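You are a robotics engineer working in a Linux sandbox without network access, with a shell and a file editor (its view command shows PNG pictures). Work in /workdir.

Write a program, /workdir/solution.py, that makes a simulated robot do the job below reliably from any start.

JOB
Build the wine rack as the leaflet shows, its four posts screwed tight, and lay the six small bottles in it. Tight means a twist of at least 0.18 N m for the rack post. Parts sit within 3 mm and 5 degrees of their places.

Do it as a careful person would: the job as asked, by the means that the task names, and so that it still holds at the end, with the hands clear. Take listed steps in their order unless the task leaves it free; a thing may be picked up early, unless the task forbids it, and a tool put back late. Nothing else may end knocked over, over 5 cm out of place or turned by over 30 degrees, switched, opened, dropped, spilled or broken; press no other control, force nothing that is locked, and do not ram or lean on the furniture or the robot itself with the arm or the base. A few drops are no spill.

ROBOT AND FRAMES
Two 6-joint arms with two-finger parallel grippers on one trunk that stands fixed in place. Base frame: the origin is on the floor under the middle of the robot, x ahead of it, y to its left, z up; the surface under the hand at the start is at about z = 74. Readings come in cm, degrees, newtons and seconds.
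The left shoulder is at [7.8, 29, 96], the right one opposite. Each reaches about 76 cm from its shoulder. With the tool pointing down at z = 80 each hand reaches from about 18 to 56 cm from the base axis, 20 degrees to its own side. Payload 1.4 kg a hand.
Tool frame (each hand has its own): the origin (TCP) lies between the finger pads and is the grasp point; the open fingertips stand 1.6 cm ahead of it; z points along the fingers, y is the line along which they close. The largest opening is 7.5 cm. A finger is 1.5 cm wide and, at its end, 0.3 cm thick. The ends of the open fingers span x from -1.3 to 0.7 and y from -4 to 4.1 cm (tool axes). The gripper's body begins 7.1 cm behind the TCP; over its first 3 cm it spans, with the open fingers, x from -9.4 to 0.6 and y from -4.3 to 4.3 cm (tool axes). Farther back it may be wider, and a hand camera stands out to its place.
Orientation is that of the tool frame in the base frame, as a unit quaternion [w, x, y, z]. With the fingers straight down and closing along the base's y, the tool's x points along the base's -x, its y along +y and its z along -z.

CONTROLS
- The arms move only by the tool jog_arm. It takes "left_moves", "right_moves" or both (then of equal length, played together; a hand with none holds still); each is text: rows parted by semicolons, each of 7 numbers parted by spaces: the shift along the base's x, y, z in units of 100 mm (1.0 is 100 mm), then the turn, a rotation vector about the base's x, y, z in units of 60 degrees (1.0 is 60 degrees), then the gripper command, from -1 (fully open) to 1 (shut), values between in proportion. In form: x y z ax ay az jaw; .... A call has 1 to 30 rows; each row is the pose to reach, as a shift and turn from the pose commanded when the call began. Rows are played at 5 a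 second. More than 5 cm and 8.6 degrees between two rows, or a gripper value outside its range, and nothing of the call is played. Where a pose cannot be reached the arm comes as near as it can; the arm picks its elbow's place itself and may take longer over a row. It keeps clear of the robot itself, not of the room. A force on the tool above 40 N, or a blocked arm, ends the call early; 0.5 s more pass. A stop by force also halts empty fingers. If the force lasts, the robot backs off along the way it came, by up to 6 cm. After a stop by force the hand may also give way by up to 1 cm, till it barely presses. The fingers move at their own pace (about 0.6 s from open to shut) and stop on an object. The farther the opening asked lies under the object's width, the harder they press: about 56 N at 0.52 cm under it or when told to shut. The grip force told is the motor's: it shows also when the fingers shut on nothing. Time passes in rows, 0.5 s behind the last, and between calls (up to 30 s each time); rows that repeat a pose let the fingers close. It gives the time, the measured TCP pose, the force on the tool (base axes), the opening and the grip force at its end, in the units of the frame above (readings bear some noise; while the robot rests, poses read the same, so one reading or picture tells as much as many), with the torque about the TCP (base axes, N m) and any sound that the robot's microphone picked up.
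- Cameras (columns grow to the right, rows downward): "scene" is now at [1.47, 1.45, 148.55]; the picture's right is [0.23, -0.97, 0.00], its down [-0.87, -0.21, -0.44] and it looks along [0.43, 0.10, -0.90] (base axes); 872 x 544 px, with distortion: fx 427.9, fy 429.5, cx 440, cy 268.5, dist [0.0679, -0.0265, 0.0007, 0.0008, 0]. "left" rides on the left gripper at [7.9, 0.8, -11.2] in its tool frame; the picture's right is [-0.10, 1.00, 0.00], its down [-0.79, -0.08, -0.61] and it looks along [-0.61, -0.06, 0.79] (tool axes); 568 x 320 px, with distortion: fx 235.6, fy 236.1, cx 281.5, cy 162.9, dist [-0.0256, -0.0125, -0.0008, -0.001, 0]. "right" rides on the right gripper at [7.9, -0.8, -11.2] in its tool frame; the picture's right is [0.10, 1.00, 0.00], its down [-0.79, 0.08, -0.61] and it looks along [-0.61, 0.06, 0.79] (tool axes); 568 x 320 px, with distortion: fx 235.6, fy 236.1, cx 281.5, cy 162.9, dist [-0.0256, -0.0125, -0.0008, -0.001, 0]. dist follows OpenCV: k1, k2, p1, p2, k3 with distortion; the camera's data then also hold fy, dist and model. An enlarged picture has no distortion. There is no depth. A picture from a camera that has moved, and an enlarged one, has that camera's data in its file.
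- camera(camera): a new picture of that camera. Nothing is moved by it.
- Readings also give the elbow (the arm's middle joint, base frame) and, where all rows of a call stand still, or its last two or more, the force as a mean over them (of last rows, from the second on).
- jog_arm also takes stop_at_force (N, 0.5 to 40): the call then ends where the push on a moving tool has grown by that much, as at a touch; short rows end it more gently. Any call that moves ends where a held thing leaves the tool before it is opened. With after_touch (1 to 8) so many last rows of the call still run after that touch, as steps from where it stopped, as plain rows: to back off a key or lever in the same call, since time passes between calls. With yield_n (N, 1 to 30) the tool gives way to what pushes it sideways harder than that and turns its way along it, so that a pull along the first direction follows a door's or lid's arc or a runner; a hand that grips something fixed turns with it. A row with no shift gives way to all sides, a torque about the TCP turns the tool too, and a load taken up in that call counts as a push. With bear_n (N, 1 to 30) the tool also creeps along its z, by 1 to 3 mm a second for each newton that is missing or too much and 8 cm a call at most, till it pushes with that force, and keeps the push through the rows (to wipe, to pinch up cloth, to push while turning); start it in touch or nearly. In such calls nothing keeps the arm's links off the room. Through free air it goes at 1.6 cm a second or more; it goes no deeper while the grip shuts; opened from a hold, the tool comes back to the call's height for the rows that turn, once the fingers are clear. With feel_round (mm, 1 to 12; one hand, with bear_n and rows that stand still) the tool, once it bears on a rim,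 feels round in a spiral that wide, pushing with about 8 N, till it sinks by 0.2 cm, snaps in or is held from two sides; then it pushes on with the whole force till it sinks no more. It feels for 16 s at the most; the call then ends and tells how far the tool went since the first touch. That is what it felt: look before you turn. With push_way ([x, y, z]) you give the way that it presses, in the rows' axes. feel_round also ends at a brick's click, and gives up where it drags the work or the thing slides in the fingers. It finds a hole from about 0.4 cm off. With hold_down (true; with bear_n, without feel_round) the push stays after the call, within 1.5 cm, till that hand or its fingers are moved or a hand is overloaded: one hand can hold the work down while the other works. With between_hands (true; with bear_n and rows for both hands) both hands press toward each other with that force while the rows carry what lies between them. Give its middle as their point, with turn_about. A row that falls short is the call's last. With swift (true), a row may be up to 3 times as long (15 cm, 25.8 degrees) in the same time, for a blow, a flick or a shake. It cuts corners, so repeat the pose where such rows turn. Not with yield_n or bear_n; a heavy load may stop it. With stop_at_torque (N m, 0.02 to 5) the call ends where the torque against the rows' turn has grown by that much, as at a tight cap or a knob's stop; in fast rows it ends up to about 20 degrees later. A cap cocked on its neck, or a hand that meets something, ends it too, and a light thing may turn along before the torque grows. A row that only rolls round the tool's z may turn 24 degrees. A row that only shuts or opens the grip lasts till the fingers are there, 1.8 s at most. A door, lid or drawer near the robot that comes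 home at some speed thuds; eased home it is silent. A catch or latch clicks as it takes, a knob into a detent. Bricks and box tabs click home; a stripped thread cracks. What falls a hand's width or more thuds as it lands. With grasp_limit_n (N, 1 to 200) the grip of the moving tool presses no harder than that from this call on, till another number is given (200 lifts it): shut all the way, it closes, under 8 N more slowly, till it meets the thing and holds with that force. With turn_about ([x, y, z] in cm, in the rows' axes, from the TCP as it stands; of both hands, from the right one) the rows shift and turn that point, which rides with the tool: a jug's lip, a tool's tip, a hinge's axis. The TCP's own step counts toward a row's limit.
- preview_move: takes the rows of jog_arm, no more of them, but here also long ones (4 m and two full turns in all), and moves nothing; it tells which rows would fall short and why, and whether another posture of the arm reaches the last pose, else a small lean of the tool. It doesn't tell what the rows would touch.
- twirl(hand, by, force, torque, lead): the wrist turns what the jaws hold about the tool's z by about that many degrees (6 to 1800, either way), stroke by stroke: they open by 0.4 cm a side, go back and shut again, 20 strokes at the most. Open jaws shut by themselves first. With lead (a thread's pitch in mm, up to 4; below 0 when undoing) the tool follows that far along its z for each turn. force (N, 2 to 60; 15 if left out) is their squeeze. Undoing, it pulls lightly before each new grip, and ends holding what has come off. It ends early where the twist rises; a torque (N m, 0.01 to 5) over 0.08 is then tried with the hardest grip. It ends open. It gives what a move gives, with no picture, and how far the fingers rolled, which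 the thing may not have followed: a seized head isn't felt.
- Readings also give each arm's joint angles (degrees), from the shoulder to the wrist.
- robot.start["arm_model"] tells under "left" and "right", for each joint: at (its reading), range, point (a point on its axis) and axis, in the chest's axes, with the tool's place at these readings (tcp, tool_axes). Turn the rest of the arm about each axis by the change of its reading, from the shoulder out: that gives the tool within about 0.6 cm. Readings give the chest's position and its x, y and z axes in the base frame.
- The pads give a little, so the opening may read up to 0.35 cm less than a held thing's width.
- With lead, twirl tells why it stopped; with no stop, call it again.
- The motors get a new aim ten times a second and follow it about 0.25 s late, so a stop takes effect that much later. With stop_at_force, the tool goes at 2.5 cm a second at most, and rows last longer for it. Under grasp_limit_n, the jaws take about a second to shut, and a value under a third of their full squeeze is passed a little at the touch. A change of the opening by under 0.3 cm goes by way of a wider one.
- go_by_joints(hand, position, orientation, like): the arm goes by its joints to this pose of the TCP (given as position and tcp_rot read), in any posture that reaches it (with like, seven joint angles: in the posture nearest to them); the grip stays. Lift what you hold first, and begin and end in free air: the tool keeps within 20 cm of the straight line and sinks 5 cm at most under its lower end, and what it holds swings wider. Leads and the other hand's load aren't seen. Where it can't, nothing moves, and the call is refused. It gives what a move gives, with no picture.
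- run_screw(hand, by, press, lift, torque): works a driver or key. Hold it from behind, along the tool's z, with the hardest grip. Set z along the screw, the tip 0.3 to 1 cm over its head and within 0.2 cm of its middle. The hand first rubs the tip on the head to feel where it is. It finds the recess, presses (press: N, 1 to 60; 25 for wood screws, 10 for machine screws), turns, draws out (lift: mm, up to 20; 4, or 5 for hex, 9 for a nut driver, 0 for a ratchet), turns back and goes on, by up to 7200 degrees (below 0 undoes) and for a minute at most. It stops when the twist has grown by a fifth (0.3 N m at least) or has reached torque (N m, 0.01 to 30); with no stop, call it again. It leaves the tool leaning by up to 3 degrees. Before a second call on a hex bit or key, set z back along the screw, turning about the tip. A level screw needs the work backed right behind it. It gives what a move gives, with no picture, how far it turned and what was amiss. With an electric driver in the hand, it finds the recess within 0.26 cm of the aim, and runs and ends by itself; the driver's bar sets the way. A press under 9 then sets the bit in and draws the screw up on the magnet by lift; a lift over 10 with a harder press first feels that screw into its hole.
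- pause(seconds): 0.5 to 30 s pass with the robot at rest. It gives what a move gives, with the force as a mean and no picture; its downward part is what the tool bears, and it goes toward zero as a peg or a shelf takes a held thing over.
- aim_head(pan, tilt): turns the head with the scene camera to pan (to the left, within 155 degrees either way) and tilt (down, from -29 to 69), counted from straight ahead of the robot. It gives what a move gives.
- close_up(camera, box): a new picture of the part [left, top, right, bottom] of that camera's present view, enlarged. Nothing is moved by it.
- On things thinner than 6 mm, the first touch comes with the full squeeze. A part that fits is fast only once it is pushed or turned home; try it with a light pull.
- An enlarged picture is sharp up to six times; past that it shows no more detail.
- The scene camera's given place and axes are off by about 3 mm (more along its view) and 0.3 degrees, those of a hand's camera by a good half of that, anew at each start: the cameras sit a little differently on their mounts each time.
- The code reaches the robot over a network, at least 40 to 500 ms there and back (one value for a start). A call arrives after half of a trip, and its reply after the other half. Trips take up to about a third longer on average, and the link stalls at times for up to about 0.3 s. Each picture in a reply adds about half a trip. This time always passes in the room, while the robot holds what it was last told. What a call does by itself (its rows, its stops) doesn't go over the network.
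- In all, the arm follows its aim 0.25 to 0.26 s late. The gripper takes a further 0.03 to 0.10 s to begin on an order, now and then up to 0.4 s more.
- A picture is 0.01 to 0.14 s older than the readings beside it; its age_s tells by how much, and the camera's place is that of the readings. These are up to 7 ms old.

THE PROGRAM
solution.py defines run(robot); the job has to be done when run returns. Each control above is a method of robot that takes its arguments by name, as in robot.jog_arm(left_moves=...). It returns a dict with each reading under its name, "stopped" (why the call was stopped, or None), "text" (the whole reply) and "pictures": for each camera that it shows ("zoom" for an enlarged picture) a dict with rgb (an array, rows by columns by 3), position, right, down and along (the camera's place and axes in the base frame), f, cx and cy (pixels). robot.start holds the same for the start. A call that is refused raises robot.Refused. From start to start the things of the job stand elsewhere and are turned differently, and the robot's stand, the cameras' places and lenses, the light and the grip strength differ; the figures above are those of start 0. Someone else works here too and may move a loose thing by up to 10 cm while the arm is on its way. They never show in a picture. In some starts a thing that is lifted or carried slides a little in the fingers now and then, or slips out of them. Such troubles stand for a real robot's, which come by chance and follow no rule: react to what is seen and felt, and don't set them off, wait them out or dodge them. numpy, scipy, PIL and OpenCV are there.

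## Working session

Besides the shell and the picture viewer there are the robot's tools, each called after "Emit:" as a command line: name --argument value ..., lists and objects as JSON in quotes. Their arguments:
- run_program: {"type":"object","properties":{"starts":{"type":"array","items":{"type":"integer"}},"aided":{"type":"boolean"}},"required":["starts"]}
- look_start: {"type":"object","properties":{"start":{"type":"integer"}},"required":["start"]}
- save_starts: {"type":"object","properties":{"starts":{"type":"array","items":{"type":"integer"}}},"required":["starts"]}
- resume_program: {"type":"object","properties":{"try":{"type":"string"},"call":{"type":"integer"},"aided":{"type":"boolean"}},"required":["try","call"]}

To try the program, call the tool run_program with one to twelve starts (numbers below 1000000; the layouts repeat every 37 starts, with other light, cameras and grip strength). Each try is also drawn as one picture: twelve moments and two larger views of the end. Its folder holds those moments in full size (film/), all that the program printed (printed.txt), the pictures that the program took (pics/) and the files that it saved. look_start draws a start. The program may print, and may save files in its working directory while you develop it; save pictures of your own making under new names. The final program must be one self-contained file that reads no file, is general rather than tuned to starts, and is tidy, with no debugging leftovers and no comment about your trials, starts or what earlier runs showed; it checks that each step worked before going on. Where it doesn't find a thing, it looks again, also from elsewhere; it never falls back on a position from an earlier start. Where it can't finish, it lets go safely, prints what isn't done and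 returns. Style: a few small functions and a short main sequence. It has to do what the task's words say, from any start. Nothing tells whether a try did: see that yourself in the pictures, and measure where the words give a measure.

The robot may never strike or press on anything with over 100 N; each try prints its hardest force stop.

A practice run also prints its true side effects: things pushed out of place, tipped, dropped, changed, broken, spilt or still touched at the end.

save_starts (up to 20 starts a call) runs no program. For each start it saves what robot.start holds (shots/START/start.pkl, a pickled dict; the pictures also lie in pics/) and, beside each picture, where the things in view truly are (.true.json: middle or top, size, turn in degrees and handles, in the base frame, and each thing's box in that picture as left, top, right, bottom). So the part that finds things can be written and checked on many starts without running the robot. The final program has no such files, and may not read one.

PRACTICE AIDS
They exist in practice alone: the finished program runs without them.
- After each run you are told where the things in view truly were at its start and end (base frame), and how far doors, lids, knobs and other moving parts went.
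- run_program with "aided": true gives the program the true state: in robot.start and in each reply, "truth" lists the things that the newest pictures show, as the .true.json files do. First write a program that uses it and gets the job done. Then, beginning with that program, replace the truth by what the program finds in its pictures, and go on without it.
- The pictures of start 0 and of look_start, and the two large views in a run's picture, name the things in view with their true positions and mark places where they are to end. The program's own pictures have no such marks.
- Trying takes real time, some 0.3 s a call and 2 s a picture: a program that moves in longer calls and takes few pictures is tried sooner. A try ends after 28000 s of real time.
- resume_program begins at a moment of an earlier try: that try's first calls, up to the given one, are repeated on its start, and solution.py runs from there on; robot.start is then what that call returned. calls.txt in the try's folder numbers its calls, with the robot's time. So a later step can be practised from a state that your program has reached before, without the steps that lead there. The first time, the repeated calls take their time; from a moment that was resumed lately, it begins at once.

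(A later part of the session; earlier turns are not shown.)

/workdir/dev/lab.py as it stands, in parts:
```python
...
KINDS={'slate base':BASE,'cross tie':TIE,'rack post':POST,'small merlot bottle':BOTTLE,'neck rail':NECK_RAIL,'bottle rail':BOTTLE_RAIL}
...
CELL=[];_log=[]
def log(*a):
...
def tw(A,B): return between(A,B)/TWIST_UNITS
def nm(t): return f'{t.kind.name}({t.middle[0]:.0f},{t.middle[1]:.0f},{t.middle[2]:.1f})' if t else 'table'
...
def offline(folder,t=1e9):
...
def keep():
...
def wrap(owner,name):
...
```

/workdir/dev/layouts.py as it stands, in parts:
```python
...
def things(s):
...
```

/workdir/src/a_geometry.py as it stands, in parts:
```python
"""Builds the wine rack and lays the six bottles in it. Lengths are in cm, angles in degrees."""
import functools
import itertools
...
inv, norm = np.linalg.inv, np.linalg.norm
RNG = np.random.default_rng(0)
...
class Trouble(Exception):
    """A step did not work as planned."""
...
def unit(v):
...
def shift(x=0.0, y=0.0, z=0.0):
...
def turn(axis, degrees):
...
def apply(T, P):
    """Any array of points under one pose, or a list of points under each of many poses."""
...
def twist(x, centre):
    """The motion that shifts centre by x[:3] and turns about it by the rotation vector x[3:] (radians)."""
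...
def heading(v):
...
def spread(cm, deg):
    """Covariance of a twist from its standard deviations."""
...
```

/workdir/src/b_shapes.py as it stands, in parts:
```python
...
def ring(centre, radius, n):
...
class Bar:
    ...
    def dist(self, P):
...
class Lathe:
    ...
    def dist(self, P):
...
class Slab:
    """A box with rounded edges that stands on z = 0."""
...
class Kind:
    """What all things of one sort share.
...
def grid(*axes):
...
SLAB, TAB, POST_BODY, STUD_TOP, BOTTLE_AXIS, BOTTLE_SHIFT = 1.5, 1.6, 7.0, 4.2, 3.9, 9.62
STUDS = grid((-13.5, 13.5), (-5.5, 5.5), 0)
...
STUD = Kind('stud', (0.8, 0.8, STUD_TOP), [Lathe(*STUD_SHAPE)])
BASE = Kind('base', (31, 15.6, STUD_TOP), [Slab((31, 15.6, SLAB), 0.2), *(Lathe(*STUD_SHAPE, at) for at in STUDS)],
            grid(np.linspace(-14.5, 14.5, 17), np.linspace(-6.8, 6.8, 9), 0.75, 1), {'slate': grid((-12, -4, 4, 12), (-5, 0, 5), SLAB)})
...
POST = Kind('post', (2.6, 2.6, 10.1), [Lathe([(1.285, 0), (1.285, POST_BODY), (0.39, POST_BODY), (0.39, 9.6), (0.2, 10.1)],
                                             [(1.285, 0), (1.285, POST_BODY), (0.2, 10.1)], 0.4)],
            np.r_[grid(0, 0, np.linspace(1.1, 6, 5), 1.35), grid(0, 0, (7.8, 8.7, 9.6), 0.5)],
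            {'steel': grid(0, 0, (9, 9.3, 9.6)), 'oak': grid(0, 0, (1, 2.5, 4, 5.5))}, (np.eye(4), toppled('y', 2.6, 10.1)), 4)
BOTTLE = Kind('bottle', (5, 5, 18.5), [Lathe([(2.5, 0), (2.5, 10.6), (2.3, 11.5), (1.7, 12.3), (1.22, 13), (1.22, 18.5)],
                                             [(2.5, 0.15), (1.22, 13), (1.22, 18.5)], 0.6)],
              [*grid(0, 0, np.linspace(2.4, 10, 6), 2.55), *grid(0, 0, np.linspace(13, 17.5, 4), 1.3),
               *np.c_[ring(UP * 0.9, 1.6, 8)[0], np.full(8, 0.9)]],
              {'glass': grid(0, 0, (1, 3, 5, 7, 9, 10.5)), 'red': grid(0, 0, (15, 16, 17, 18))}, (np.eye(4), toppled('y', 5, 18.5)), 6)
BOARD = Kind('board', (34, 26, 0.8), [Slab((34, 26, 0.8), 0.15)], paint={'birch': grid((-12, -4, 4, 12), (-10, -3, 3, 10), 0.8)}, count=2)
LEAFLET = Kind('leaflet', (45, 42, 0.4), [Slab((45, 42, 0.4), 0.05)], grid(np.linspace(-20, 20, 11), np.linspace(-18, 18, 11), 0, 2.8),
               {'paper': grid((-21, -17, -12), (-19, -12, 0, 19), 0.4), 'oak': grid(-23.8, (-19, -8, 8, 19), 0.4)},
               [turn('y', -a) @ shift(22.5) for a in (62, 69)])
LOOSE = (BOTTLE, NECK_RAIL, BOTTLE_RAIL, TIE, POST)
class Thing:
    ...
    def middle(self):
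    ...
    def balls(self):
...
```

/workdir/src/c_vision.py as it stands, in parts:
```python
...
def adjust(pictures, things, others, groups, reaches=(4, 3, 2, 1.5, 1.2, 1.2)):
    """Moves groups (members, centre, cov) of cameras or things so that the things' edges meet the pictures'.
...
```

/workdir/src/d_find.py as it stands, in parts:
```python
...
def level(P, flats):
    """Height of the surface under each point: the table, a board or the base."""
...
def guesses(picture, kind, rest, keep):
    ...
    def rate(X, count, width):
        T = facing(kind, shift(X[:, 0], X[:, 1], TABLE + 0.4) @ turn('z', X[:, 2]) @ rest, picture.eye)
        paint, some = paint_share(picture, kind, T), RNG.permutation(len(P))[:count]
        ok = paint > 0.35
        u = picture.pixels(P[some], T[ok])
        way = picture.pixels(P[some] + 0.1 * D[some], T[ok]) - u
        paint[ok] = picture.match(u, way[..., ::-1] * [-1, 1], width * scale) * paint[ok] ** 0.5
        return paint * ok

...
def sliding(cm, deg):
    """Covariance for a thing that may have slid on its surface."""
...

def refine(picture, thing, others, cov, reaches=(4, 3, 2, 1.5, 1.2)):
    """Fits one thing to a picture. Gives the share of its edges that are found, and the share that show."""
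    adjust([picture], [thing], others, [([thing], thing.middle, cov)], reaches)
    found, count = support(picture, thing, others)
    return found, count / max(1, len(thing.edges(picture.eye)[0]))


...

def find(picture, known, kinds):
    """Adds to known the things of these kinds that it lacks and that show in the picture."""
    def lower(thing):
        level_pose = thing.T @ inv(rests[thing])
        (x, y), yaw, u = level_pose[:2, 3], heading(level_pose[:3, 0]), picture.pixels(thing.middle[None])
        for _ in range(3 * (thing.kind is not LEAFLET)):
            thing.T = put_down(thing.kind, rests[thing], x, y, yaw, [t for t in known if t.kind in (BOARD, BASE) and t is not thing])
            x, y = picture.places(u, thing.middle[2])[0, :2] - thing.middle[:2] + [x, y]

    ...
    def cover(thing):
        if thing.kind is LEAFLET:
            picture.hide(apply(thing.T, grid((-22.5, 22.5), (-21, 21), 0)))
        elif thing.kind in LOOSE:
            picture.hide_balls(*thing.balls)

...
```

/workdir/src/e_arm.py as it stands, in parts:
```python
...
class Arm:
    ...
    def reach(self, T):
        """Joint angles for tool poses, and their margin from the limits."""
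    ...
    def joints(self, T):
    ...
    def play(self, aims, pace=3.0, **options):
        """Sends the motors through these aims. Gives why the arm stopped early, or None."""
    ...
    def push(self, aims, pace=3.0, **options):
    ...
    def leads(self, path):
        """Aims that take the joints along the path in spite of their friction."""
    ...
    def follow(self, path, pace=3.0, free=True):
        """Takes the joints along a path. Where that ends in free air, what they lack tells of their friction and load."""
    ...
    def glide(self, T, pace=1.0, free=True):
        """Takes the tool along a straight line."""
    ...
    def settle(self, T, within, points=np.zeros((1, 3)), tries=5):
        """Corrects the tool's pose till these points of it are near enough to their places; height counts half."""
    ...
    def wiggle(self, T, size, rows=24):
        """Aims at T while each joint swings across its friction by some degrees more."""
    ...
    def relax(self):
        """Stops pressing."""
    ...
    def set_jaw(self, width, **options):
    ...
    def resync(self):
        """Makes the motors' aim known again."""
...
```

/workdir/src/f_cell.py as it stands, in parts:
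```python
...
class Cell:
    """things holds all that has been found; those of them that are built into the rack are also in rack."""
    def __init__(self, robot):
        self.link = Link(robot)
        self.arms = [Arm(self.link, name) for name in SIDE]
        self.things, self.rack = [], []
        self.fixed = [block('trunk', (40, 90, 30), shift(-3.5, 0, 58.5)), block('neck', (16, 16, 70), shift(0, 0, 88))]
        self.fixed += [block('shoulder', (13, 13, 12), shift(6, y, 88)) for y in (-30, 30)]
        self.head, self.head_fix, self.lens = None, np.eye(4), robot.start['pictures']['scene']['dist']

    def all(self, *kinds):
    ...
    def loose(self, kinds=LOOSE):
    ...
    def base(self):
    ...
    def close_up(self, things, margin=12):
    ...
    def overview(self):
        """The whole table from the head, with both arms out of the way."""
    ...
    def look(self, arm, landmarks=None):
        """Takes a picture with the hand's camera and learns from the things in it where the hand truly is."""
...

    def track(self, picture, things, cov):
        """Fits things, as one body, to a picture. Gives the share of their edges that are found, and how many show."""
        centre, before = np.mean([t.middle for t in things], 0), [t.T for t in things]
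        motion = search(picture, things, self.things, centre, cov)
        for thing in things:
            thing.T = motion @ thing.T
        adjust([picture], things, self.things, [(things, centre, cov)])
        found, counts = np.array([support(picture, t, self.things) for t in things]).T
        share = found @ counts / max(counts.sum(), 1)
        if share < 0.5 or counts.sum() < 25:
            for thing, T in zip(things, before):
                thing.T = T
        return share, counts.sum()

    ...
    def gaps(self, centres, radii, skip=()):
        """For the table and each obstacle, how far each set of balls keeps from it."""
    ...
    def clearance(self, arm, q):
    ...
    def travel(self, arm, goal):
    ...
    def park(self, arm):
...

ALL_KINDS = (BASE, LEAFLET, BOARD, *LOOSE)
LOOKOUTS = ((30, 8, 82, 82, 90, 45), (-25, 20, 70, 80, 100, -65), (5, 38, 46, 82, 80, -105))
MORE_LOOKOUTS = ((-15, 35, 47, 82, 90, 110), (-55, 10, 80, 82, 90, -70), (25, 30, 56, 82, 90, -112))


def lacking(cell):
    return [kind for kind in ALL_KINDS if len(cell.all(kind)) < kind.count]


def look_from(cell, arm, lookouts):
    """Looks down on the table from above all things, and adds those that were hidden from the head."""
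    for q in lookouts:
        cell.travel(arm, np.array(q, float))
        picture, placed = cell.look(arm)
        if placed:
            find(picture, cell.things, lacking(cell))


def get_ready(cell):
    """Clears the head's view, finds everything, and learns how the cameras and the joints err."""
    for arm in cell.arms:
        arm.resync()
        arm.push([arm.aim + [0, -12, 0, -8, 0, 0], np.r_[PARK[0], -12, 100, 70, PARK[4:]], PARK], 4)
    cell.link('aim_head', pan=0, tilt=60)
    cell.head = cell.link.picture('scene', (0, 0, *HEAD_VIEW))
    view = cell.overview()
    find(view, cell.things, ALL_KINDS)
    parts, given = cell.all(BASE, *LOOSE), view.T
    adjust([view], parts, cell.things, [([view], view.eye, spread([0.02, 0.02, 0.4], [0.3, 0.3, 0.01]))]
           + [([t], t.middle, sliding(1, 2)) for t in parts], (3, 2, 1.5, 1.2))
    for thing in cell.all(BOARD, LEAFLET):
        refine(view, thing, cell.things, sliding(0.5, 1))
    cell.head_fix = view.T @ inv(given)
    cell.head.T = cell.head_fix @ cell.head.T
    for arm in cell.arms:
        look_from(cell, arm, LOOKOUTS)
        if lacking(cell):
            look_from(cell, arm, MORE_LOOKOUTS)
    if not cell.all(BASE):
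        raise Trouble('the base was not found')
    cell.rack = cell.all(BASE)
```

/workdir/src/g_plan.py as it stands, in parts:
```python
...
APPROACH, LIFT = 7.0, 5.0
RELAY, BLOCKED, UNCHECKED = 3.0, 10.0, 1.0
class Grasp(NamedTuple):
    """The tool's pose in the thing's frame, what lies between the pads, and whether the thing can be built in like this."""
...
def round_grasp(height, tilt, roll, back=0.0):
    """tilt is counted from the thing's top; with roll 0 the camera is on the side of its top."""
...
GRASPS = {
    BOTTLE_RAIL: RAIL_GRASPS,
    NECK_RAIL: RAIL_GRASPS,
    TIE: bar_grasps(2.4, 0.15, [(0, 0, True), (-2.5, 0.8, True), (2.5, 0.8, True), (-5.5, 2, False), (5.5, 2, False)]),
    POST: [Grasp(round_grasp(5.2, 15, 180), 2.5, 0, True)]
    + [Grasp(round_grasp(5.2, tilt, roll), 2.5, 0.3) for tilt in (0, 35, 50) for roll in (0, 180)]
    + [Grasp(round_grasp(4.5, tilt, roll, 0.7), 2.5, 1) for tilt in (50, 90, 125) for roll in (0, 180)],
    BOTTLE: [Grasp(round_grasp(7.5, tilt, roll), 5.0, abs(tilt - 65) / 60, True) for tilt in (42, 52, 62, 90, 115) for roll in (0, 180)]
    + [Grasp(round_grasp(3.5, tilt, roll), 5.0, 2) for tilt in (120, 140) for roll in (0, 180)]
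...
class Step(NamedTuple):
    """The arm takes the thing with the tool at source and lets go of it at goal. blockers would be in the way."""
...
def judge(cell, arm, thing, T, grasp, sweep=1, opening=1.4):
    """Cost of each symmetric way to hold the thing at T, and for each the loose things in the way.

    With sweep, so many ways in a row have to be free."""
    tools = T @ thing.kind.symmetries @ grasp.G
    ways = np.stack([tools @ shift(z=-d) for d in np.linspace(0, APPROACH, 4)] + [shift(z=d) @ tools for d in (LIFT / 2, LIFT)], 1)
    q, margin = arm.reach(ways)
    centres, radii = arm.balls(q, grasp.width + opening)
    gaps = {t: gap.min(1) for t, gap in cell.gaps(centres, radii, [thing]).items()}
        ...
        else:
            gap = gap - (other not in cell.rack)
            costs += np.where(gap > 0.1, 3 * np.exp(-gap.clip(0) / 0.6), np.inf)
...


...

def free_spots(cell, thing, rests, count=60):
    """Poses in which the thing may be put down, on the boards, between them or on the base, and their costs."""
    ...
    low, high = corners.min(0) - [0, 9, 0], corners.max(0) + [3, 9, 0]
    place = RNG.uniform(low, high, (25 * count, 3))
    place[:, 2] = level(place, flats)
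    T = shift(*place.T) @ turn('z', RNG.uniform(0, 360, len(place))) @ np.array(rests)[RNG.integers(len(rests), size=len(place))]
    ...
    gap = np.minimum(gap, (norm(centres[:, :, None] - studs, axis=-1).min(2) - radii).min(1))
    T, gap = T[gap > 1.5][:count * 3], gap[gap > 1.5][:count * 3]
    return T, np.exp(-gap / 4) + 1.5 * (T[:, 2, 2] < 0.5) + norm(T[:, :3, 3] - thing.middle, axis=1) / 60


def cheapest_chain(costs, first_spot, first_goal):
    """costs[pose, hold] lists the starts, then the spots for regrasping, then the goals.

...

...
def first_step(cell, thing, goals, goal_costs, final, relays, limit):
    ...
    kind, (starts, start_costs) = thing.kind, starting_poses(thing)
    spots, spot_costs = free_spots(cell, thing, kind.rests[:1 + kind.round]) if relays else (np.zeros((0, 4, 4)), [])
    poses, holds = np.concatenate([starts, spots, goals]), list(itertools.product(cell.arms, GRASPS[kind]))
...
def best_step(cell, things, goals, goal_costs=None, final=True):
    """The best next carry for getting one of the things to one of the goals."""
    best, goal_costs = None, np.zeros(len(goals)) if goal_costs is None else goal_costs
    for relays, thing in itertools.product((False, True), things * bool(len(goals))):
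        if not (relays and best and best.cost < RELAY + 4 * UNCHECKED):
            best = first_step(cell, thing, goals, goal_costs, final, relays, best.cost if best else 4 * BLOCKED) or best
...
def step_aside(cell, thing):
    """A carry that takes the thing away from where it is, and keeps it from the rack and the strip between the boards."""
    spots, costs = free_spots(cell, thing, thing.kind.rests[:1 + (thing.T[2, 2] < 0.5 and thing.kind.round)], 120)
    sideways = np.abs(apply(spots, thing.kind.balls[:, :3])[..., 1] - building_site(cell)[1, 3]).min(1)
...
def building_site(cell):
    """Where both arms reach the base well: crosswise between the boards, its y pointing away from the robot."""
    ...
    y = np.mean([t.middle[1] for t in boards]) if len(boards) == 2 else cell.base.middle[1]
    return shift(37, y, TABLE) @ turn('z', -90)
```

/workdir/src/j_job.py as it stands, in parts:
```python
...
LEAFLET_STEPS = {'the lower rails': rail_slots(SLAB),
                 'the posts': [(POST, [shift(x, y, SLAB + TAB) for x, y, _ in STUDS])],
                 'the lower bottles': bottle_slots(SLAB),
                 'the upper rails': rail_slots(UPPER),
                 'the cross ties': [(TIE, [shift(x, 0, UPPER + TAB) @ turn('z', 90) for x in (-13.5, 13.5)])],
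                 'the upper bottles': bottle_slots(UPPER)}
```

```bash
cd /workdir; python - <<'E'
p='src/b_shapes.py';s=open(p).read()
a=s.index("LEAFLET = ");b=s.index("LOOSE = ")
s=s[:a]+'''LEAFLET = Kind('leaflet', (29.7, 42, 0.4), [Slab((29.7, 42, 0.4), 0.05)], grid(np.linspace(-12.5, 12.5, 8), np.linspace(-18, 18, 11), 0, 2.8),
               {'paper': grid((-13.4, -9.4, -4.4), (-19, -12, 0, 19), 0.4), 'oak': grid(-16.1, (-19, -8, 8, 19), 0.4)},
               [turn('y', -a) @ shift(14.85) for a in (62, 69)])
'''+s[b:]
open(p,'w').write(s)
p='src/d_find.py';s=open(p).read()
s=s.replace("grid((-22.5, 22.5), (-21, 21), 0)","grid((-15, 15), (-21, 21), 0)")
s=s.replace('''def find(picture, known, kinds):''','''def gone(picture, thing, others):
    """Whether the picture shows the thing's place well, and the thing is not there."""
    trial = Thing(thing.kind, thing.T)
    found, shown = refine(picture, trial, [t for t in others if t is not thing], spread(0.3, [0.5, 0.5, 2]))
    return shown > 0.6 and found < 0.42


def find(picture, known, kinds):''')
open(p,'w').write(s)

p='src/g_plan.py';s=open(p).read()
s=s.replace("gap = gap - (other not in cell.rack)","gap = gap - (1 if other.kind is LEAFLET else 0 if other in cell.rack else 0.3)")
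s=s.replace('''for tilt in (0, 35, 50) for roll in (0, 180)]
''','''for tilt in (0, 35, 50) for roll in (0, 180)]
    + [Grasp(round_grasp(5.8, 63, 180), 2.5, 2)]
''')
s=s.replace('''    place[:, 2] = level''','''    place[::3, 1] = RNG.normal(cell.base.middle[1], 10, len(place[::3]))
    place[:, 2] = level''')
s=s.replace('''def free_spots(cell, thing, rests, count=60):''','''def free_spots(cell, thing, rests, count):''')
s=s.replace("(25 * count, 3)","(8 * count, 3)").replace("[:count * 3]","[:count]")
s=s.replace("free_spots(cell, thing, kind.rests[:1 + kind.round]) if relays","free_spots(cell, thing, kind.rests[:1 + kind.round], relays) if relays")
s=s.replace('''itertools.product((False, True), things * bool(len(goals))):
        if not (relays and best and best.cost < RELAY + 4 * UNCHECKED):''','''itertools.product((0, 150, 500), things * bool(len(goals))):
        if not best or best.cost > {0: 0, 150: RELAY + 4 * UNCHECKED, 500: 2 * BLOCKED}[relays]:''')
s=s.replace("thing.kind.round)], 120)","thing.kind.round)], 400)")
open(p,'w').write(s)

p='src/f_cell.py';s=open(p).read()
a=s.index("ALL_KINDS = ")
s=s[:a]+'''ALL_KINDS = (BASE, LEAFLET, BOARD, *LOOSE)
LOOKOUTS = ((30, 8, 82, 82, 90, 45), (-25, 20, 70, 80, 100, -65), (5, 38, 46, 82, 80, -105))
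MORE_LOOKOUTS = ((-15, 35, 47, 82, 90, 110), (-55, 10, 80, 82, 90, -70), (25, 30, 56, 82, 90, -112))


def lacking(cell):
    return [kind for kind in ALL_KINDS if len(cell.all(kind)) < kind.count]


def weed(cell, picture):
    """Forgets the loose things that are not where the picture should show them, and gives them."""
    lost = [t for t in cell.loose() if gone(picture, t, cell.things)]
    for thing in lost:
        cell.things.remove(thing)
    return lost


def look_around(cell, lookouts, pictures, anyway=False):
    """Looks down on the table from above all things, for those that are hidden from the head."""
    for arm, q in itertools.product(cell.arms, lookouts):
        if anyway or lacking(cell):
            cell.travel(arm, np.array(q, float))
            picture, placed = cell.look(arm)
            if placed:
                pictures.append(picture)
                for some in pictures[::-1] if weed(cell, picture) else [picture]:
                    find(some, cell.things, lacking(cell))


def get_ready(cell):
    """Clears the head's view, finds everything, and learns how the cameras and the joints err."""
    for arm in cell.arms:
        arm.resync()
        arm.push([arm.aim + [0, -12, 0, -8, 0, 0], np.r_[PARK[0], -12, 100, 70, PARK[4:]], PARK], 4)
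    cell.link('aim_head', pan=0, tilt=60)
    cell.head = cell.link.picture('scene', (0, 0, *HEAD_VIEW))
    view = cell.overview()
    find(view, cell.things, ALL_KINDS)
    parts, given = cell.all(BASE, *LOOSE), view.T
    adjust([view], parts, cell.things, [([view], view.eye, spread([0.02, 0.02, 0.4], [0.3, 0.3, 0.01]))]
           + [([t], t.middle, sliding(1, 2)) for t in parts], (3, 2, 1.5, 1.2))
    for thing in cell.all(BOARD, LEAFLET):
        refine(view, thing, cell.things, sliding(0.5, 1))
    cell.head_fix = view.T @ inv(given)
    cell.head.T = cell.head_fix @ cell.head.T
    pictures = [view]
    look_around(cell, LOOKOUTS, pictures, anyway=True)
    look_around(cell, MORE_LOOKOUTS, pictures)
    if not cell.all(BASE):
        raise Trouble('the base was not found')
    cell.rack = cell.all(BASE)


def survey(cell):
    """Finds out anew where everything is."""
    view = cell.overview()
    if not any(cell.track(view, cell.rack, sliding(cm, 3 * cm))[0] > 0.6 for cm in (0.5, 2, 5, 5, 8, 8)):
        raise Trouble('the rack was not found')
    for thing in cell.all(BOARD) + cell.loose():
        cell.track(view, [thing], leeway(thing, 0.4))
    weed(cell, view)
    find(view, cell.things, lacking(cell))
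    look_around(cell, LOOKOUTS + MORE_LOOKOUTS, [view])
'''
open(p,'w').write(s)
p='src/d_find.py';s=open(p).read()
s=s.replace('''def refine(''','''def leeway(thing, cm):
    """Covariance for a resting thing whose place is known to about so many cm."""
    if thing.kind.round and thing.T[2, 2] > 0.9:
        return spread([cm, cm, 0.1], [0.1, 0.1, 0.01])
    return spread([cm, cm, 0.1], [0.7, 0.7, 80 * cm / thing.kind.size.max()])


def refine(''')
open(p,'w').write(s)
E
cat > src/h_handle.py <<'E'


# ---------------------------------------------------------------- taking things and putting them down

def sight(cell, arm, body, cov):
    """Looks with the hand's camera and makes sure of where these things, one body, are."""
    picture, _ = cell.look(arm)
    if cell.track(picture, body, cov)[0] < 0.5:
        raise Trouble(f'the {body[0].kind.name} is not where it was')
    return picture


def reach_for(cell, arm, thing, source, grasp, body):
    """Brings the open fingers round the thing (a part of body), looking at it again and again on the way."""
    hold, tool = inv(body[0].T) @ source @ grasp.G, source @ grasp.G
    openings = (3.0, 2.4, 1.9, 1.4)
    costs = [judge(cell, arm, thing, source, grasp, opening=opening)[0][0] + 0.25 * k for k, opening in enumerate(openings)]
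    jaw = grasp.width + openings[np.argmin(costs)]
    q, margin = arm.reach(shift(z=np.array([12.0, 8, 4, 0])) @ tool @ shift(z=-APPROACH))
    arm.set_jaw(jaw)
    cell.travel(arm, q[np.argmax(np.minimum(margin / 2, cell.clearance(arm, q)).clip(max=1.5))])
    picture, _ = cell.look(arm)
    if cell.wary and weed(cell, picture):
        raise Trouble('something has been moved')
    cell.track(picture, body, leeway(body[0], 0.5))
    cell.travel(arm, arm.joints(body[0].T @ hold @ shift(z=-APPROACH)))
    sight(cell, arm, body, leeway(body[0], 0.5))
    arm.glide(body[0].T @ hold @ shift(z=-0.55 * APPROACH))
    sight(cell, arm, body, leeway(body[0], 0.25))
    arm.settle(body[0].T @ hold @ shift(z=-0.5 * APPROACH), 0.25)
    arm.glide(body[0].T @ hold)
    arm.settle(body[0].T @ hold, 0.2, tries=3)


def shut(arm, grasp, force):
    arm.set_jaw(0, grasp_limit_n=force)
    if abs(arm.width - grasp.width) > 0.4:
        arm.push([arm.aim] * 5)
    if abs(arm.width - grasp.width) > 0.4:
        arm.set_jaw(grasp.width + 2)
        raise Trouble('the fingers did not close on it')


def squared(kind, grip):
    """The thing's pose in the hand once the pads have centred it and turned it to fit."""
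    across = unit(np.cross(grip[:3, 2], [0, 1, 0]))
    side = np.cross(across, grip[:3, 2]) if kind.round else grip[:3, 1]
    grip = twist(np.r_[0, 0, 0, np.cross(side * np.sign(side[1]), [0, 1, 0])], np.zeros(3)) @ grip
    return shift(y=-grip[1, 3]) @ grip


def check_grip(cell, arm, picture, doubt=1.0):
    """Sees how the held thing sits in the fingers; it may have slid or turned between the pads."""
    axes = np.kron(np.eye(2), arm.T[:3, :3])
    slight, slid = spread([0.15, 0.15, 0.15], [0.5, doubt, 0.5]), spread([0.9, 0.15, 0.9], [0.7, 9, 0.7])
    tries, before = [], arm.held.T
    for cov, handicap in ((slight, 0), (slid, 0.06), (slid, 0.06)):
        arm.held.T = before
        tries.append((cell.track(picture, [arm.held], axes @ cov @ axes.T, arm.T[:3, 3])[0] - handicap, arm.held.T))
        if tries[-1][0] > 0.78:
            break
    share, arm.held.T = max(tries, key=lambda pair: pair[0])
    if share < 0.45:
        raise Trouble(f'the {arm.held.kind.name} does not sit in the fingers as it should')
    arm.grip = inv(arm.T) @ arm.held.T


def pick(cell, step):
    arm, thing, planned = step.arm, step.thing, inv(step.thing.T) @ step.source
    reach_for(cell, arm, thing, step.source, step.grasp, [thing])
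    shut(arm, step.grasp, 200)
    arm.held, arm.grip = thing, squared(thing.kind, inv(arm.T) @ thing.T @ planned)
    arm.glide(shift(z=LIFT) @ arm.T)
    check_grip(cell, arm, cell.look(arm)[0], 2)


def let_go(arm, opening=1.5):
    arm.relax()
    arm.held = None
    arm.set_jaw(arm.width + opening)
    arm.glide(arm.T @ shift(z=-APPROACH))


def carry(cell, arm, goal):
    cell.travel(arm, arm.joints(shift(z=LIFT) @ goal @ inv(arm.grip)))


def set_down(cell, arm, goal):
    thing = arm.held
    carry(cell, arm, goal)
    picture = cell.look(arm)[0]
    check_grip(cell, arm, picture)
    arm.glide(shift(z=1) @ goal @ inv(arm.grip))
    arm.settle(shift(z=1) @ goal @ inv(arm.grip), 0.25)
    arm.glide(shift(z=-0.35) @ goal @ inv(arm.grip), 0.5, free=False)
    thing.T = shift(*(thing.T - goal)[:2, 3]) @ goal
    let_go(arm, 2)
    sight(cell, arm, [thing], leeway(thing, 0.7))


def put_away(cell, arm):
    """Puts what the hand holds on the nearest free spot."""
    thing, grasp = arm.held, Grasp(inv(arm.grip), arm.width, 0)
    spots, costs = free_spots(cell, thing, thing.kind.rests[:1 + thing.kind.round], 200)
    for spot in spots[np.argsort(costs)]:
        ways = judge(cell, arm, thing, spot, grasp)[0]
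        if ways.min() < BLOCKED / 2:
            return set_down(cell, arm, spot @ thing.kind.symmetries[ways.argmin()])
    raise Trouble(f'no room to put the {thing.kind.name} down')


# ---------------------------------------------------------------- building things in

class Fitting:
    """The thing that an arm holds, and its place in the base's frame."""

    def __init__(self, cell, arm, goal):
        self.cell, self.arm, self.thing, self.place = cell, arm, arm.held, goal

    def tool(self, height):
        return shift(z=height) @ self.cell.base.T @ self.place @ inv(self.arm.grip)

    @property
    def miss(self):
        """How far the thing's ends are from their places, in the base's axes."""
        ends = self.thing.kind.ends
        return apply(inv(self.cell.base.T) @ self.thing.T, ends) - apply(self.place, ends)

    def watch(self, doubt=1.0):
        check_grip(self.cell, self.arm, sight(self.cell, self.arm, self.cell.rack, sliding(0.3, 0.7)), doubt)

    def hover(self, height, within):
        self.arm.glide(self.tool(height + 1))
        self.watch()
        self.arm.glide(self.tool(height))
        self.arm.settle(self.tool(height), within, apply(self.arm.grip, self.thing.kind.ends[:2 - (self.thing.kind is POST)]))

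    def thread(self, pin, seat):
        """Puts the thing's holes over pins that reach so high above its place, till it is no higher than seat."""
        for _ in range(5):
            self.hover(pin + 0.5, 0.15)
            self.arm.glide(self.tool(seat - 0.5), 0.6, free=False)
            for size in (0.1, 0.3, 0.6, 0.9):
                self.watch(3)
                if self.miss[:, 2].max() < seat and np.abs(self.miss[0, :2]).max() < 0.35:
                    return
                if np.abs(self.miss[:, :2]).max() > 1:
                    break
                self.arm.wiggle(self.tool(seat - 1.2), size)
            self.arm.relax()
            self.arm.glide(shift(z=pin + 1.5 - self.miss[:, 2].min()) @ self.arm.T)
        raise Trouble(f'the {self.thing.kind.name} does not go on')

    def lay(self):
        """Lays a bottle into the notches."""
        for _ in range(6):
            self.hover(0.6, 0.15)
            self.arm.glide(self.tool(-0.25), 0.5, free=False)
            self.watch(2)
            if np.abs(self.miss[:, 1]).max() < 0.18 and np.abs(self.miss).max() < 0.45:
                return
        raise Trouble('the bottle does not lie well')

    def screw(self, grasp):
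        """Turns a post that sits on its stud, stroke by stroke, till it is tight."""
        arm, place = self.arm, self.cell.base.T @ self.place
        free = judge(self.cell, arm, self.thing, place, grasp)[0] < BLOCKED / 2
        top, bottom = (15 * np.argmin(np.r_[way[:12], False]) for way in (free[1:], free[:0:-1]))
        excess = max(0, top + bottom - 150) / 2
        top, bottom = (top - excess, excess - bottom) if bottom > excess else (150 - bottom, -bottom)

        def sweep(a, b, height):
            return arm.joints(shift(z=height) @ self.cell.base.T @ self.place @ turn('z', np.linspace(a, b, 2 + int(abs(b - a) / 7))) @ grasp.G)

        start, turned, stops = 0, 0, 0
        while stops < 2:
            if turned > 2200:
                raise Trouble('the post does not get tight')
            shut(arm, grasp, 26)
            stopped = start > bottom + 10 and arm.play(arm.leads(sweep(start, bottom, -0.1)), stop_at_torque=0.26)
            turned, stops = turned + start - bottom, stops + 1 if stopped else 0
            arm.relax()
            now = heading((inv(self.cell.base.T @ self.place) @ arm.T @ inv(grasp.G))[:3, 0])
            arm.held, self.thing.T = None, self.cell.base.T @ self.place
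            if stops < 2:
                arm.set_jaw(5.5)
                arm.follow(sweep(now, top, 0.1))
                if turned < 200:
                    sight(self.cell, arm, self.cell.rack, sliding(0.3, 0.7))
                arm.settle(shift(z=0.1) @ self.cell.base.T @ self.place @ turn('z', top) @ grasp.G, 0.2, tries=3)
                start = top

    def finish(self):
        """Lets go, and sees that the thing sits in its place."""
        cell, thing = self.cell, self.thing
        let_go(self.arm)
        picture = sight(cell, self.arm, cell.rack, sliding(0.3, 0.7))
        share = cell.track(picture, [thing], spread(0.2, 1))[0]
        if share < 0.5 or np.abs(self.miss).max() > 0.3:
            raise Trouble(f'the {thing.kind.name} does not sit in its place')
        if thing.kind is not BOTTLE:
            thing.T = cell.base.T @ self.place
        cell.rack.append(thing)


def build_in(cell, step, place):
    fitting, kind = Fitting(cell, step.arm, place), step.thing.kind
    carry(cell, step.arm, cell.base.T @ place)
    fitting.watch()
    if kind is BOTTLE:
        fitting.lay()
    elif kind is POST:
        fitting.thread(STUD_TOP - SLAB - TAB, 0.75)
        fitting.screw(step.grasp)
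    else:
        fitting.thread((STUD_TOP if place[2, 3] < STUD_TOP else SLAB + TAB + POST.size[2]) - place[2, 3], 0.25)
    fitting.finish()


def perform(cell, step):
    """Makes one carry; or, if things are in its way, takes one of them aside."""
    for _ in range(3):
        if step.blockers:
            step = step_aside(cell, step.blockers[0])
    if step.blockers:
        raise Trouble(f'too much is in the way of the {step.thing.kind.name}')
    place = inv(cell.base.T) @ step.goal
    pick(cell, step)
    if step.final:
        build_in(cell, step, place)
    else:
        set_down(cell, step.arm, step.goal)
E
cat > src/i_base.py <<'E'


# ---------------------------------------------------------------- dragging the base to where both arms reach it

GYRATION = 10.0
RIM = np.r_[grid(np.linspace(-15.5, 15.5, 7), (-7.8, 7.8), 0.5), grid((-15.5, 15.5), (-2.6, 2.6), 0.5)]


def dragged(T, stud, ways, steps):
    """The poses that the base passes through while one stud is moved, again and again, by each of the ways."""
    poses = [np.tile(T, (len(ways), 1, 1))]
    for _ in range(steps):
        r = poses[-1][:, :3, :3] @ stud
        spin = np.cross(r, ways)[:, 2] / (GYRATION ** 2 + stud @ stud)
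        at = poses[-1][:, :3, 3] + r
        poses.append(shift(*(at + ways).T) @ turn('z', np.degrees(spin)) @ shift(*-at.T) @ poses[-1])
    return np.stack(poses[1:], 1)


def base_is_placed(cell):
    offset = inv(building_site(cell)) @ cell.base.T
    return abs(offset[1, 3]) < 3.2 and abs(offset[0, 3]) < 6 and abs(offset[1, 0]) < 0.18


def drags(cell):
    """All drags (stud, shift, poses passed), those that bring the base nearest to the building site first."""
    site, ways, found = building_site(cell), ring((0, 0, 0), 1, 24)[0], []
    for stud in STUDS:
        poses = dragged(cell.base.T, stud, ways, 16)
        rim = apply(poses, RIM)
        far = np.min([((rim - apply(site @ S, RIM)) ** 2).sum(-1).mean(-1) for S in BASE.symmetries], 0) ** 0.5
        for thing in cell.all(BOARD, LEAFLET):
            def depth(P):
                return (thing.kind.size[:2] / 2 + 0.3 - np.abs(apply(inv(thing.T), P)[..., :2])).min(-1).max(-1).clip(0)
            crush = depth(rim) if thing.kind is BOARD else (1.5 - thing.dist(rim).min(-1)).clip(0)
            far += 6 * np.maximum.accumulate((crush - crush[:, 0].min()).clip(0), 1)
        found += [(far[k, n] + 0.08 * n, stud, ways[k] * (n + 1), poses[k, :n + 1]) for k, n in enumerate(1 + far[:, 1:].argmin(1))]
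    return [drag[1:] for drag in sorted(found, key=lambda drag: drag[0])]


def drag_step(cell, stud, way, poses):
    """How to make this drag, or None if no arm can."""
    thing, steps = Thing(STUD, cell.base.T @ shift(*stud)), []
    rest = copy.copy(cell)
    rest.things = [t for t in cell.things if t is not cell.base]
    for arm, grasp in itertools.product(cell.arms, GRASPS[STUD]):
        ways = [judge(rest, arm, thing, shift(*way * part) @ thing.T, grasp) for part in (0, 0.5, 1.1)]
        costs = np.max([costs for costs, _ in ways], 0) + grasp.cost
        source, k = thing.T @ STUD.symmetries[costs.argmin()], costs.argmin()
        steps.append(Step(costs.min(), arm, thing, grasp, source, shift(*way) @ source, False, [t for _, blockers in ways for t in blockers[k]]))
    step = min(steps, key=lambda step: step.cost)
    swept = apply(poses, BASE.balls[:, :3])
    step.blockers.extend(t for t in cell.loose() if t.dist(swept).min() < 1.8 and t.dist(swept).min() < t.dist(cell.base.balls[0]).min() + 0.3)
    return step if step.cost < np.inf else None


def drag_base(cell):
    """Makes one drag by a stud; or, if things are in its way, takes one of them aside."""
    for stud, way, poses in drags(cell)[:40]:
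        step = drag_step(cell, stud, way, poses)
        if step and step.blockers:
            return perform(cell, step)
        if step:
            break
    else:
        raise Trouble('the base is out of reach')
    arm = step.arm
    reach_for(cell, arm, step.thing, step.source, step.grasp, cell.rack)
    shut(arm, step.grasp, 25)
    start = arm.T
    try:
        arm.glide(shift(*way + 0.7 * unit(way)) @ start, 0.7, free=False)
    finally:
        cell.base.T = dragged(cell.base.T, stud, ((arm.T - start)[:3, 3] * [1, 1, 0] / 16)[None], 16)[0, -1]
        let_go(arm, 2.5)
    if cell.track(cell.close_up(cell.rack, 30), cell.rack, sliding(1.2, 7))[0] < 0.6:
        raise Trouble('the base is not where it should be')
E
python - <<'E'
p='/workdir/src/f_cell.py';s=open(p).read()
s=s.replace('''    def track(self, picture, things, cov):
        """Fits things, as one body, to a picture. Gives the share of their edges that are found, and how many show."""
        centre, before = np.mean([t.middle for t in things], 0), [t.T for t in things]
''','''    def track(self, picture, things, cov, centre=None):
        """Fits things, as one body, to a picture. Gives the share of their edges that are found, and how many show."""
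        centre, before = things[0].middle if centre is None else centre, [t.T for t in things]
''')
s=s.replace("self.things, self.rack = [], []","self.things, self.rack, self.wary = [], [], True")
open(p,'w').write(s)
p='/workdir/src/a_geometry.py';s=open(p).read()
s=s.replace("import functools","import copy\nimport functools")
open(p,'w').write(s)
p='/workdir/src/j_job.py';s=open(p).read()
s+='''

def empty_slots(cell, kind, slots):
    built = [apply(inv(cell.base.T), t.middle) for t in cell.rack if t.kind is kind]
    return [slot for slot in slots if all(norm(apply(slot, kind.middle) - middle) > 2 for middle in built)]


def fill_slot(cell, kind, slots):
    if not cell.loose([kind]):
        raise Trouble(f'no {kind.name} was found')
    perform(cell, best_step(cell, cell.loose([kind]), cell.base.T @ np.array(empty_slots(cell, kind, slots))))


def free_hand(cell, arm):
    """Leaves the hand empty and clear of everything."""
    if arm.held and arm.width < 0.4:
        cell.things.remove(arm.held)
        arm.held = None
    if arm.held:
        arm.glide(shift(z=LIFT) @ arm.T)
        put_away(cell, arm)
    elif not arm.parked and cell.clearance(arm, arm.q) < 1.5:
        let_go(arm)


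def recover(cell):
    for arm in cell.arms:
        free_hand(cell, arm)
    survey(cell)


def persist(cell, done, action):
    """Repeats the action till done() holds; after each trouble everything is put down and looked for anew."""
    troubles, shaken = 0, False
    for _ in range(60):
        try:
            if shaken:
                recover(cell)
            if done():
                return
            cell.wary, shaken = not shaken, False
            action()
        except Trouble as trouble:
            print(f'trouble: {trouble}')
            troubles, shaken = troubles + 1, True
            if troubles > 8:
                raise
    raise Trouble('it took too many moves')


def run(robot):
    cell, to_do = Cell(robot), ['the base', *LEAFLET_STEPS]
    try:
        get_ready(cell)
        persist(cell, lambda: base_is_placed(cell), lambda: drag_base(cell))
        cell.base.T = cell.base.T @ BASE.symmetries[int(cell.base.T[0, 1] < 0)]
        for name, groups in LEAFLET_STEPS.items():
            to_do.pop(0)
            for kind, slots in groups:
                persist(cell, lambda: not empty_slots(cell, kind, slots), lambda: fill_slot(cell, kind, slots))
        for arm in cell.arms:
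            cell.park(arm)
        print('done')
    except Trouble as trouble:
        print(f'{trouble}; not done: {", ".join(to_do)}')
'''
open(p,'w').write(s)
E
cat > dev/hooks.py <<'E'
def truth_of(c,t):
    L=[r for r in c.link.now.get('truth',[]) if KINDS.get(r['name']) is t.kind]
    if not L: return ''
    r=min(L,key=lambda r:norm(t.middle-r['centre']));return f"true-model {np.array(r['centre'])-t.middle} yaw {r['yaw']} tilt {r['tilt']}"
def sname(s): return f"{s.arm.name[0]} {nm(s.thing)} g{[g is s.grasp for g in GRASPS[s.thing.kind]].index(True)} cost {s.cost:.1f} -> {s.goal[:3,3]} {'FINAL' if s.final else ''} {[nm(b) for b in s.blockers]}"
@wrap(G,'pick')
def _(old,c,s):
    log('PICK',f'call {NCALL[0]}',sname(s),truth_of(c,s.thing));old(c,s);log(' picked',s.arm.width,'grip',tw(inv(s.grasp.G),s.arm.grip))
@wrap(G,'perform')
def _(old,c,s):
    if s.blockers: log('BLOCKED',sname(s))
    old(c,s)
@wrap(G,'shut')
def _(old,arm,g,f):
    try: old(arm,g,f)
    finally: log('  shut',arm.width)
@wrap(G,'recover')
def _(old,c): log('RECOVER',f'call {NCALL[0]}');old(c)
@wrap(G,'drag_base')
def _(old,c):
    log('DRAG',f'call {NCALL[0]}',c.base.middle,heading(c.base.T[:3,0]).round(1),truth_of(c,c.base));old(c)
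@wrap(G,'weed')
def _(old,c,p):
    r=old(c,p)
    if r: log(' WEEDED',[nm(t) for t in r])
    return r
@wrap(Fitting,'watch')
def _(old,f,*a):
    old(f,*a);log(' watch miss',f.miss.ravel(),truth_of(f.cell,f.thing),'| base',truth_of(f.cell,f.cell.base))
@wrap(Fitting,'finish')
def _(old,f):
    try: old(f)
    finally: log('FINISH',nm(f.thing),'miss',f.miss.ravel(),truth_of(f.cell,f.thing),'| base',truth_of(f.cell,f.cell.base))
@wrap(Arm,'wiggle')
def _(old,arm,T,size,*a):
    old(arm,T,size,*a);log('  wiggle',size,tw(T,arm.T),CELL[0].link.now[arm.name+'_contact_force'])
@wrap(Arm,'play')
def _(old,arm,aims,*a,**k):
    q=arm.q;r=old(arm,aims,*a,**k)
    if 'stop_at_torque' in k: log('  stroke',r,'J6',q[5].round(),arm.q[5].round(),'z',arm.T[2,3].round(2),CELL[0].link.now[arm.name+'_torque'],CELL[0].link.now[arm.name+'_contact_force'])
    return r
_tinit=Trouble.__init__
def _t(self,*a): Exception.__init__(self,*a);log('TROUBLE',f'call {NCALL[0]}',*a)
Trouble.__init__=_t
E
cat > solution.py <<'E'
import sys;sys.path.insert(0,'/workdir/dev')
import lab,time,traceback
def run(robot):
    t0=time.time()
    try: lab.run(robot)
    except Exception: print(traceback.format_exc());lab.log(traceback.format_exc())
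    lab.keep();print(round(time.time()-t0),'s real',round(time.process_time()),'s cpu')
E
cd dev; cat > t9.py <<'E'
"""dry run of base dragging"""
from lab import *
for f in sys.argv[1:]:
    c=offline(f);c.rack=c.all(BASE);c.things=[t for t in c.things if t.kind is not LEAFLET];out=[];t0=time.process_time()
    for n in range(16):
        out.append(f'({c.base.middle[0]:.0f},{c.base.middle[1]:.0f},{heading(c.base.T[:3,0]):.0f})')
        if base_is_placed(c): break
        for k,(stud,way,poses) in enumerate(drags(c)[:40]):
            s=drag_step(c,stud,way,poses)
            if s: break
        else: out.append('FAIL');break
        if s.blockers:
            s=step_aside(c,s.blockers[0]);out.append('!'+nm(s.thing));s.thing.T=s.goal;continue
        out.append(f'{k}{s.arm.name[0]}{norm(way):.0f}');c.base.T=poses[-1]
    print(f,building_site(c)[1,3].round(),*out,f'{time.process_time()-t0:.0f}s')
E
python t9.py 018_start{0,1,3,6,9,12,13,14,25,26,28,31}
```

```text
018_start0 3.0 (41,2,94) 0r4 (39,4,85) 0s
018_start1 3.0 (34,3,89) 0r2 (35,4,93) 0s
018_start3 -12.0 (38,-12,-88) 0s
018_start6 3.0 (45,4,-93) 0l5 (43,1,-84) 0r6 (40,4,-95) 1s
018_start9 3.0 (38,3,-12) !post(36,-13,79.0) (38,3,-12) 0r13 (34,1,-46) 1l12 (37,5,-77) 0r5 (36,3,-90) 2s
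018_start12 -7.0 (48,-5,89) 0r8 (43,-8,72) 0l9 (40,-6,95) 1s
018_start13 -3.0 (39,-3,-95) 0sTraceback (most recent call last):
  File "/workdir/dev/t9.py", line 13, in <module>
    s=step_aside(c,s.blockers[0]);out.append('!'+nm(s.thing));s.thing.T=s.goal;continue
  File "/workdir/src/g_plan.py", line 187, in step_aside
    return best_step(cell, [thing], spots[ok], (2 * costs + crowding)[ok], final=False)
  File "/workdir/src/g_plan.py", line 177, in best_step
    raise Trouble(f'no way to move a {things[0].kind.name}')
lab.Trouble: no way to move a neck rail
```

```bash
cd /workdir; python - <<'E'
p='src/g_plan.py';s=open(p).read()
a=s.index('def free_spots');b=s.index('def cheapest_chain')
s=s[:a]+'''def free_spots(cell, thing, rests, count):
    """Poses in which the thing may be put down, on the boards, near them or on the base, and their costs."""
    flats, kind, n = cell.all(BOARD, BASE), thing.kind, 10 * count
    corners = np.vstack([apply(t.T, grid((-1, 1), (-1, 1), 0) * t.kind.size / 2) for t in flats])
    low, high = corners.min(0) - [2, 11, 0], corners.max(0) + [5, 11, 0]
    place, yaw = RNG.uniform(low, high, (n, 3)), RNG.uniform(0, 360, n)
    place[::3, 1], yaw[::2] = RNG.normal(cell.base.middle[1], 10, len(place[::3])), np.round(yaw[::2] / 90) * 90
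    place[:, 2] = level(place, flats)
    T = shift(*place.T) @ turn('z', yaw) @ np.array(rests)[RNG.integers(len(rests), size=n)]
    centres, radii = apply(T, kind.balls[:, :3]), kind.balls[:, 3]
    foot = np.concatenate([centres[:, ::2] + d for d in grid((-1, 1), (-1, 1), 0) * (0.5 + 0.4 * kind.size[1])], 1)
    rise, outer = level(foot, flats) - place[:, 2:], norm((foot - place[:, None])[..., :2], axis=-1) > max(7, 0.25 * kind.size[0])
    firm = (((rise == 0) | (rise < 0) & outer) & ((foot > low) & (foot < high))[..., :2].all(-1)).all(1)
    T, centres = T[firm], centres[firm]
    gap = (norm(centres[:, :, None] - apply(cell.base.T, STUDS + UP * 3), axis=-1).min(2) - radii).min(1)
    gap = np.min([gap] + [g for t, g in cell.gaps(centres, radii, [thing, *flats]).items() if t], 0)
    T, gap = T[gap > 1.5][:count], gap[gap > 1.5][:count]
    return T, np.exp(-gap / 4) + 1.5 * (T[:, 2, 2] < 0.5) + norm(T[:, :3, 3] - thing.middle, axis=1) / 60


'''+s[b:]
s=s.replace("return shift(37, y, TABLE)","return shift(37.5, y, TABLE)")
open(p,'w').write(s)
p='src/i_base.py';s=open(p).read()
s=s.replace("abs(offset[1, 3]) < 3.2","abs(offset[1, 3]) < 4")
open(p,'w').write(s)
E
cd dev; python t9.py 018_start{14,25,26,28,31}
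```

```text
018_start14 -13.0 (34,-19,-180) !neck rail(31,0,75.8) (34,-19,-180) 0r16 (36,-13,-138) 0r14 (41,-14,-101) 0l6 (39,-12,-87) 1s
018_start25 3.0 (47,3,89) 0l6 (44,4,104) !post(32,-7,79.1) (44,4,104) 0r8 (41,2,85) 1s
018_start26 -2.0 (37,-2,90) 0s
018_start28 3.0 (56,2,-90) !bottle(39,3,83.2) (56,2,-90) 0l16 (49,3,-51) !bottle(41,-11,83.2) (49,3,-51) 0r16 (41,3,-90) 1s
018_start31 3.0 (43,3,-90) !post(32,-8,79.0) (43,3,-90) 0r4 (41,2,-99) 1s
```

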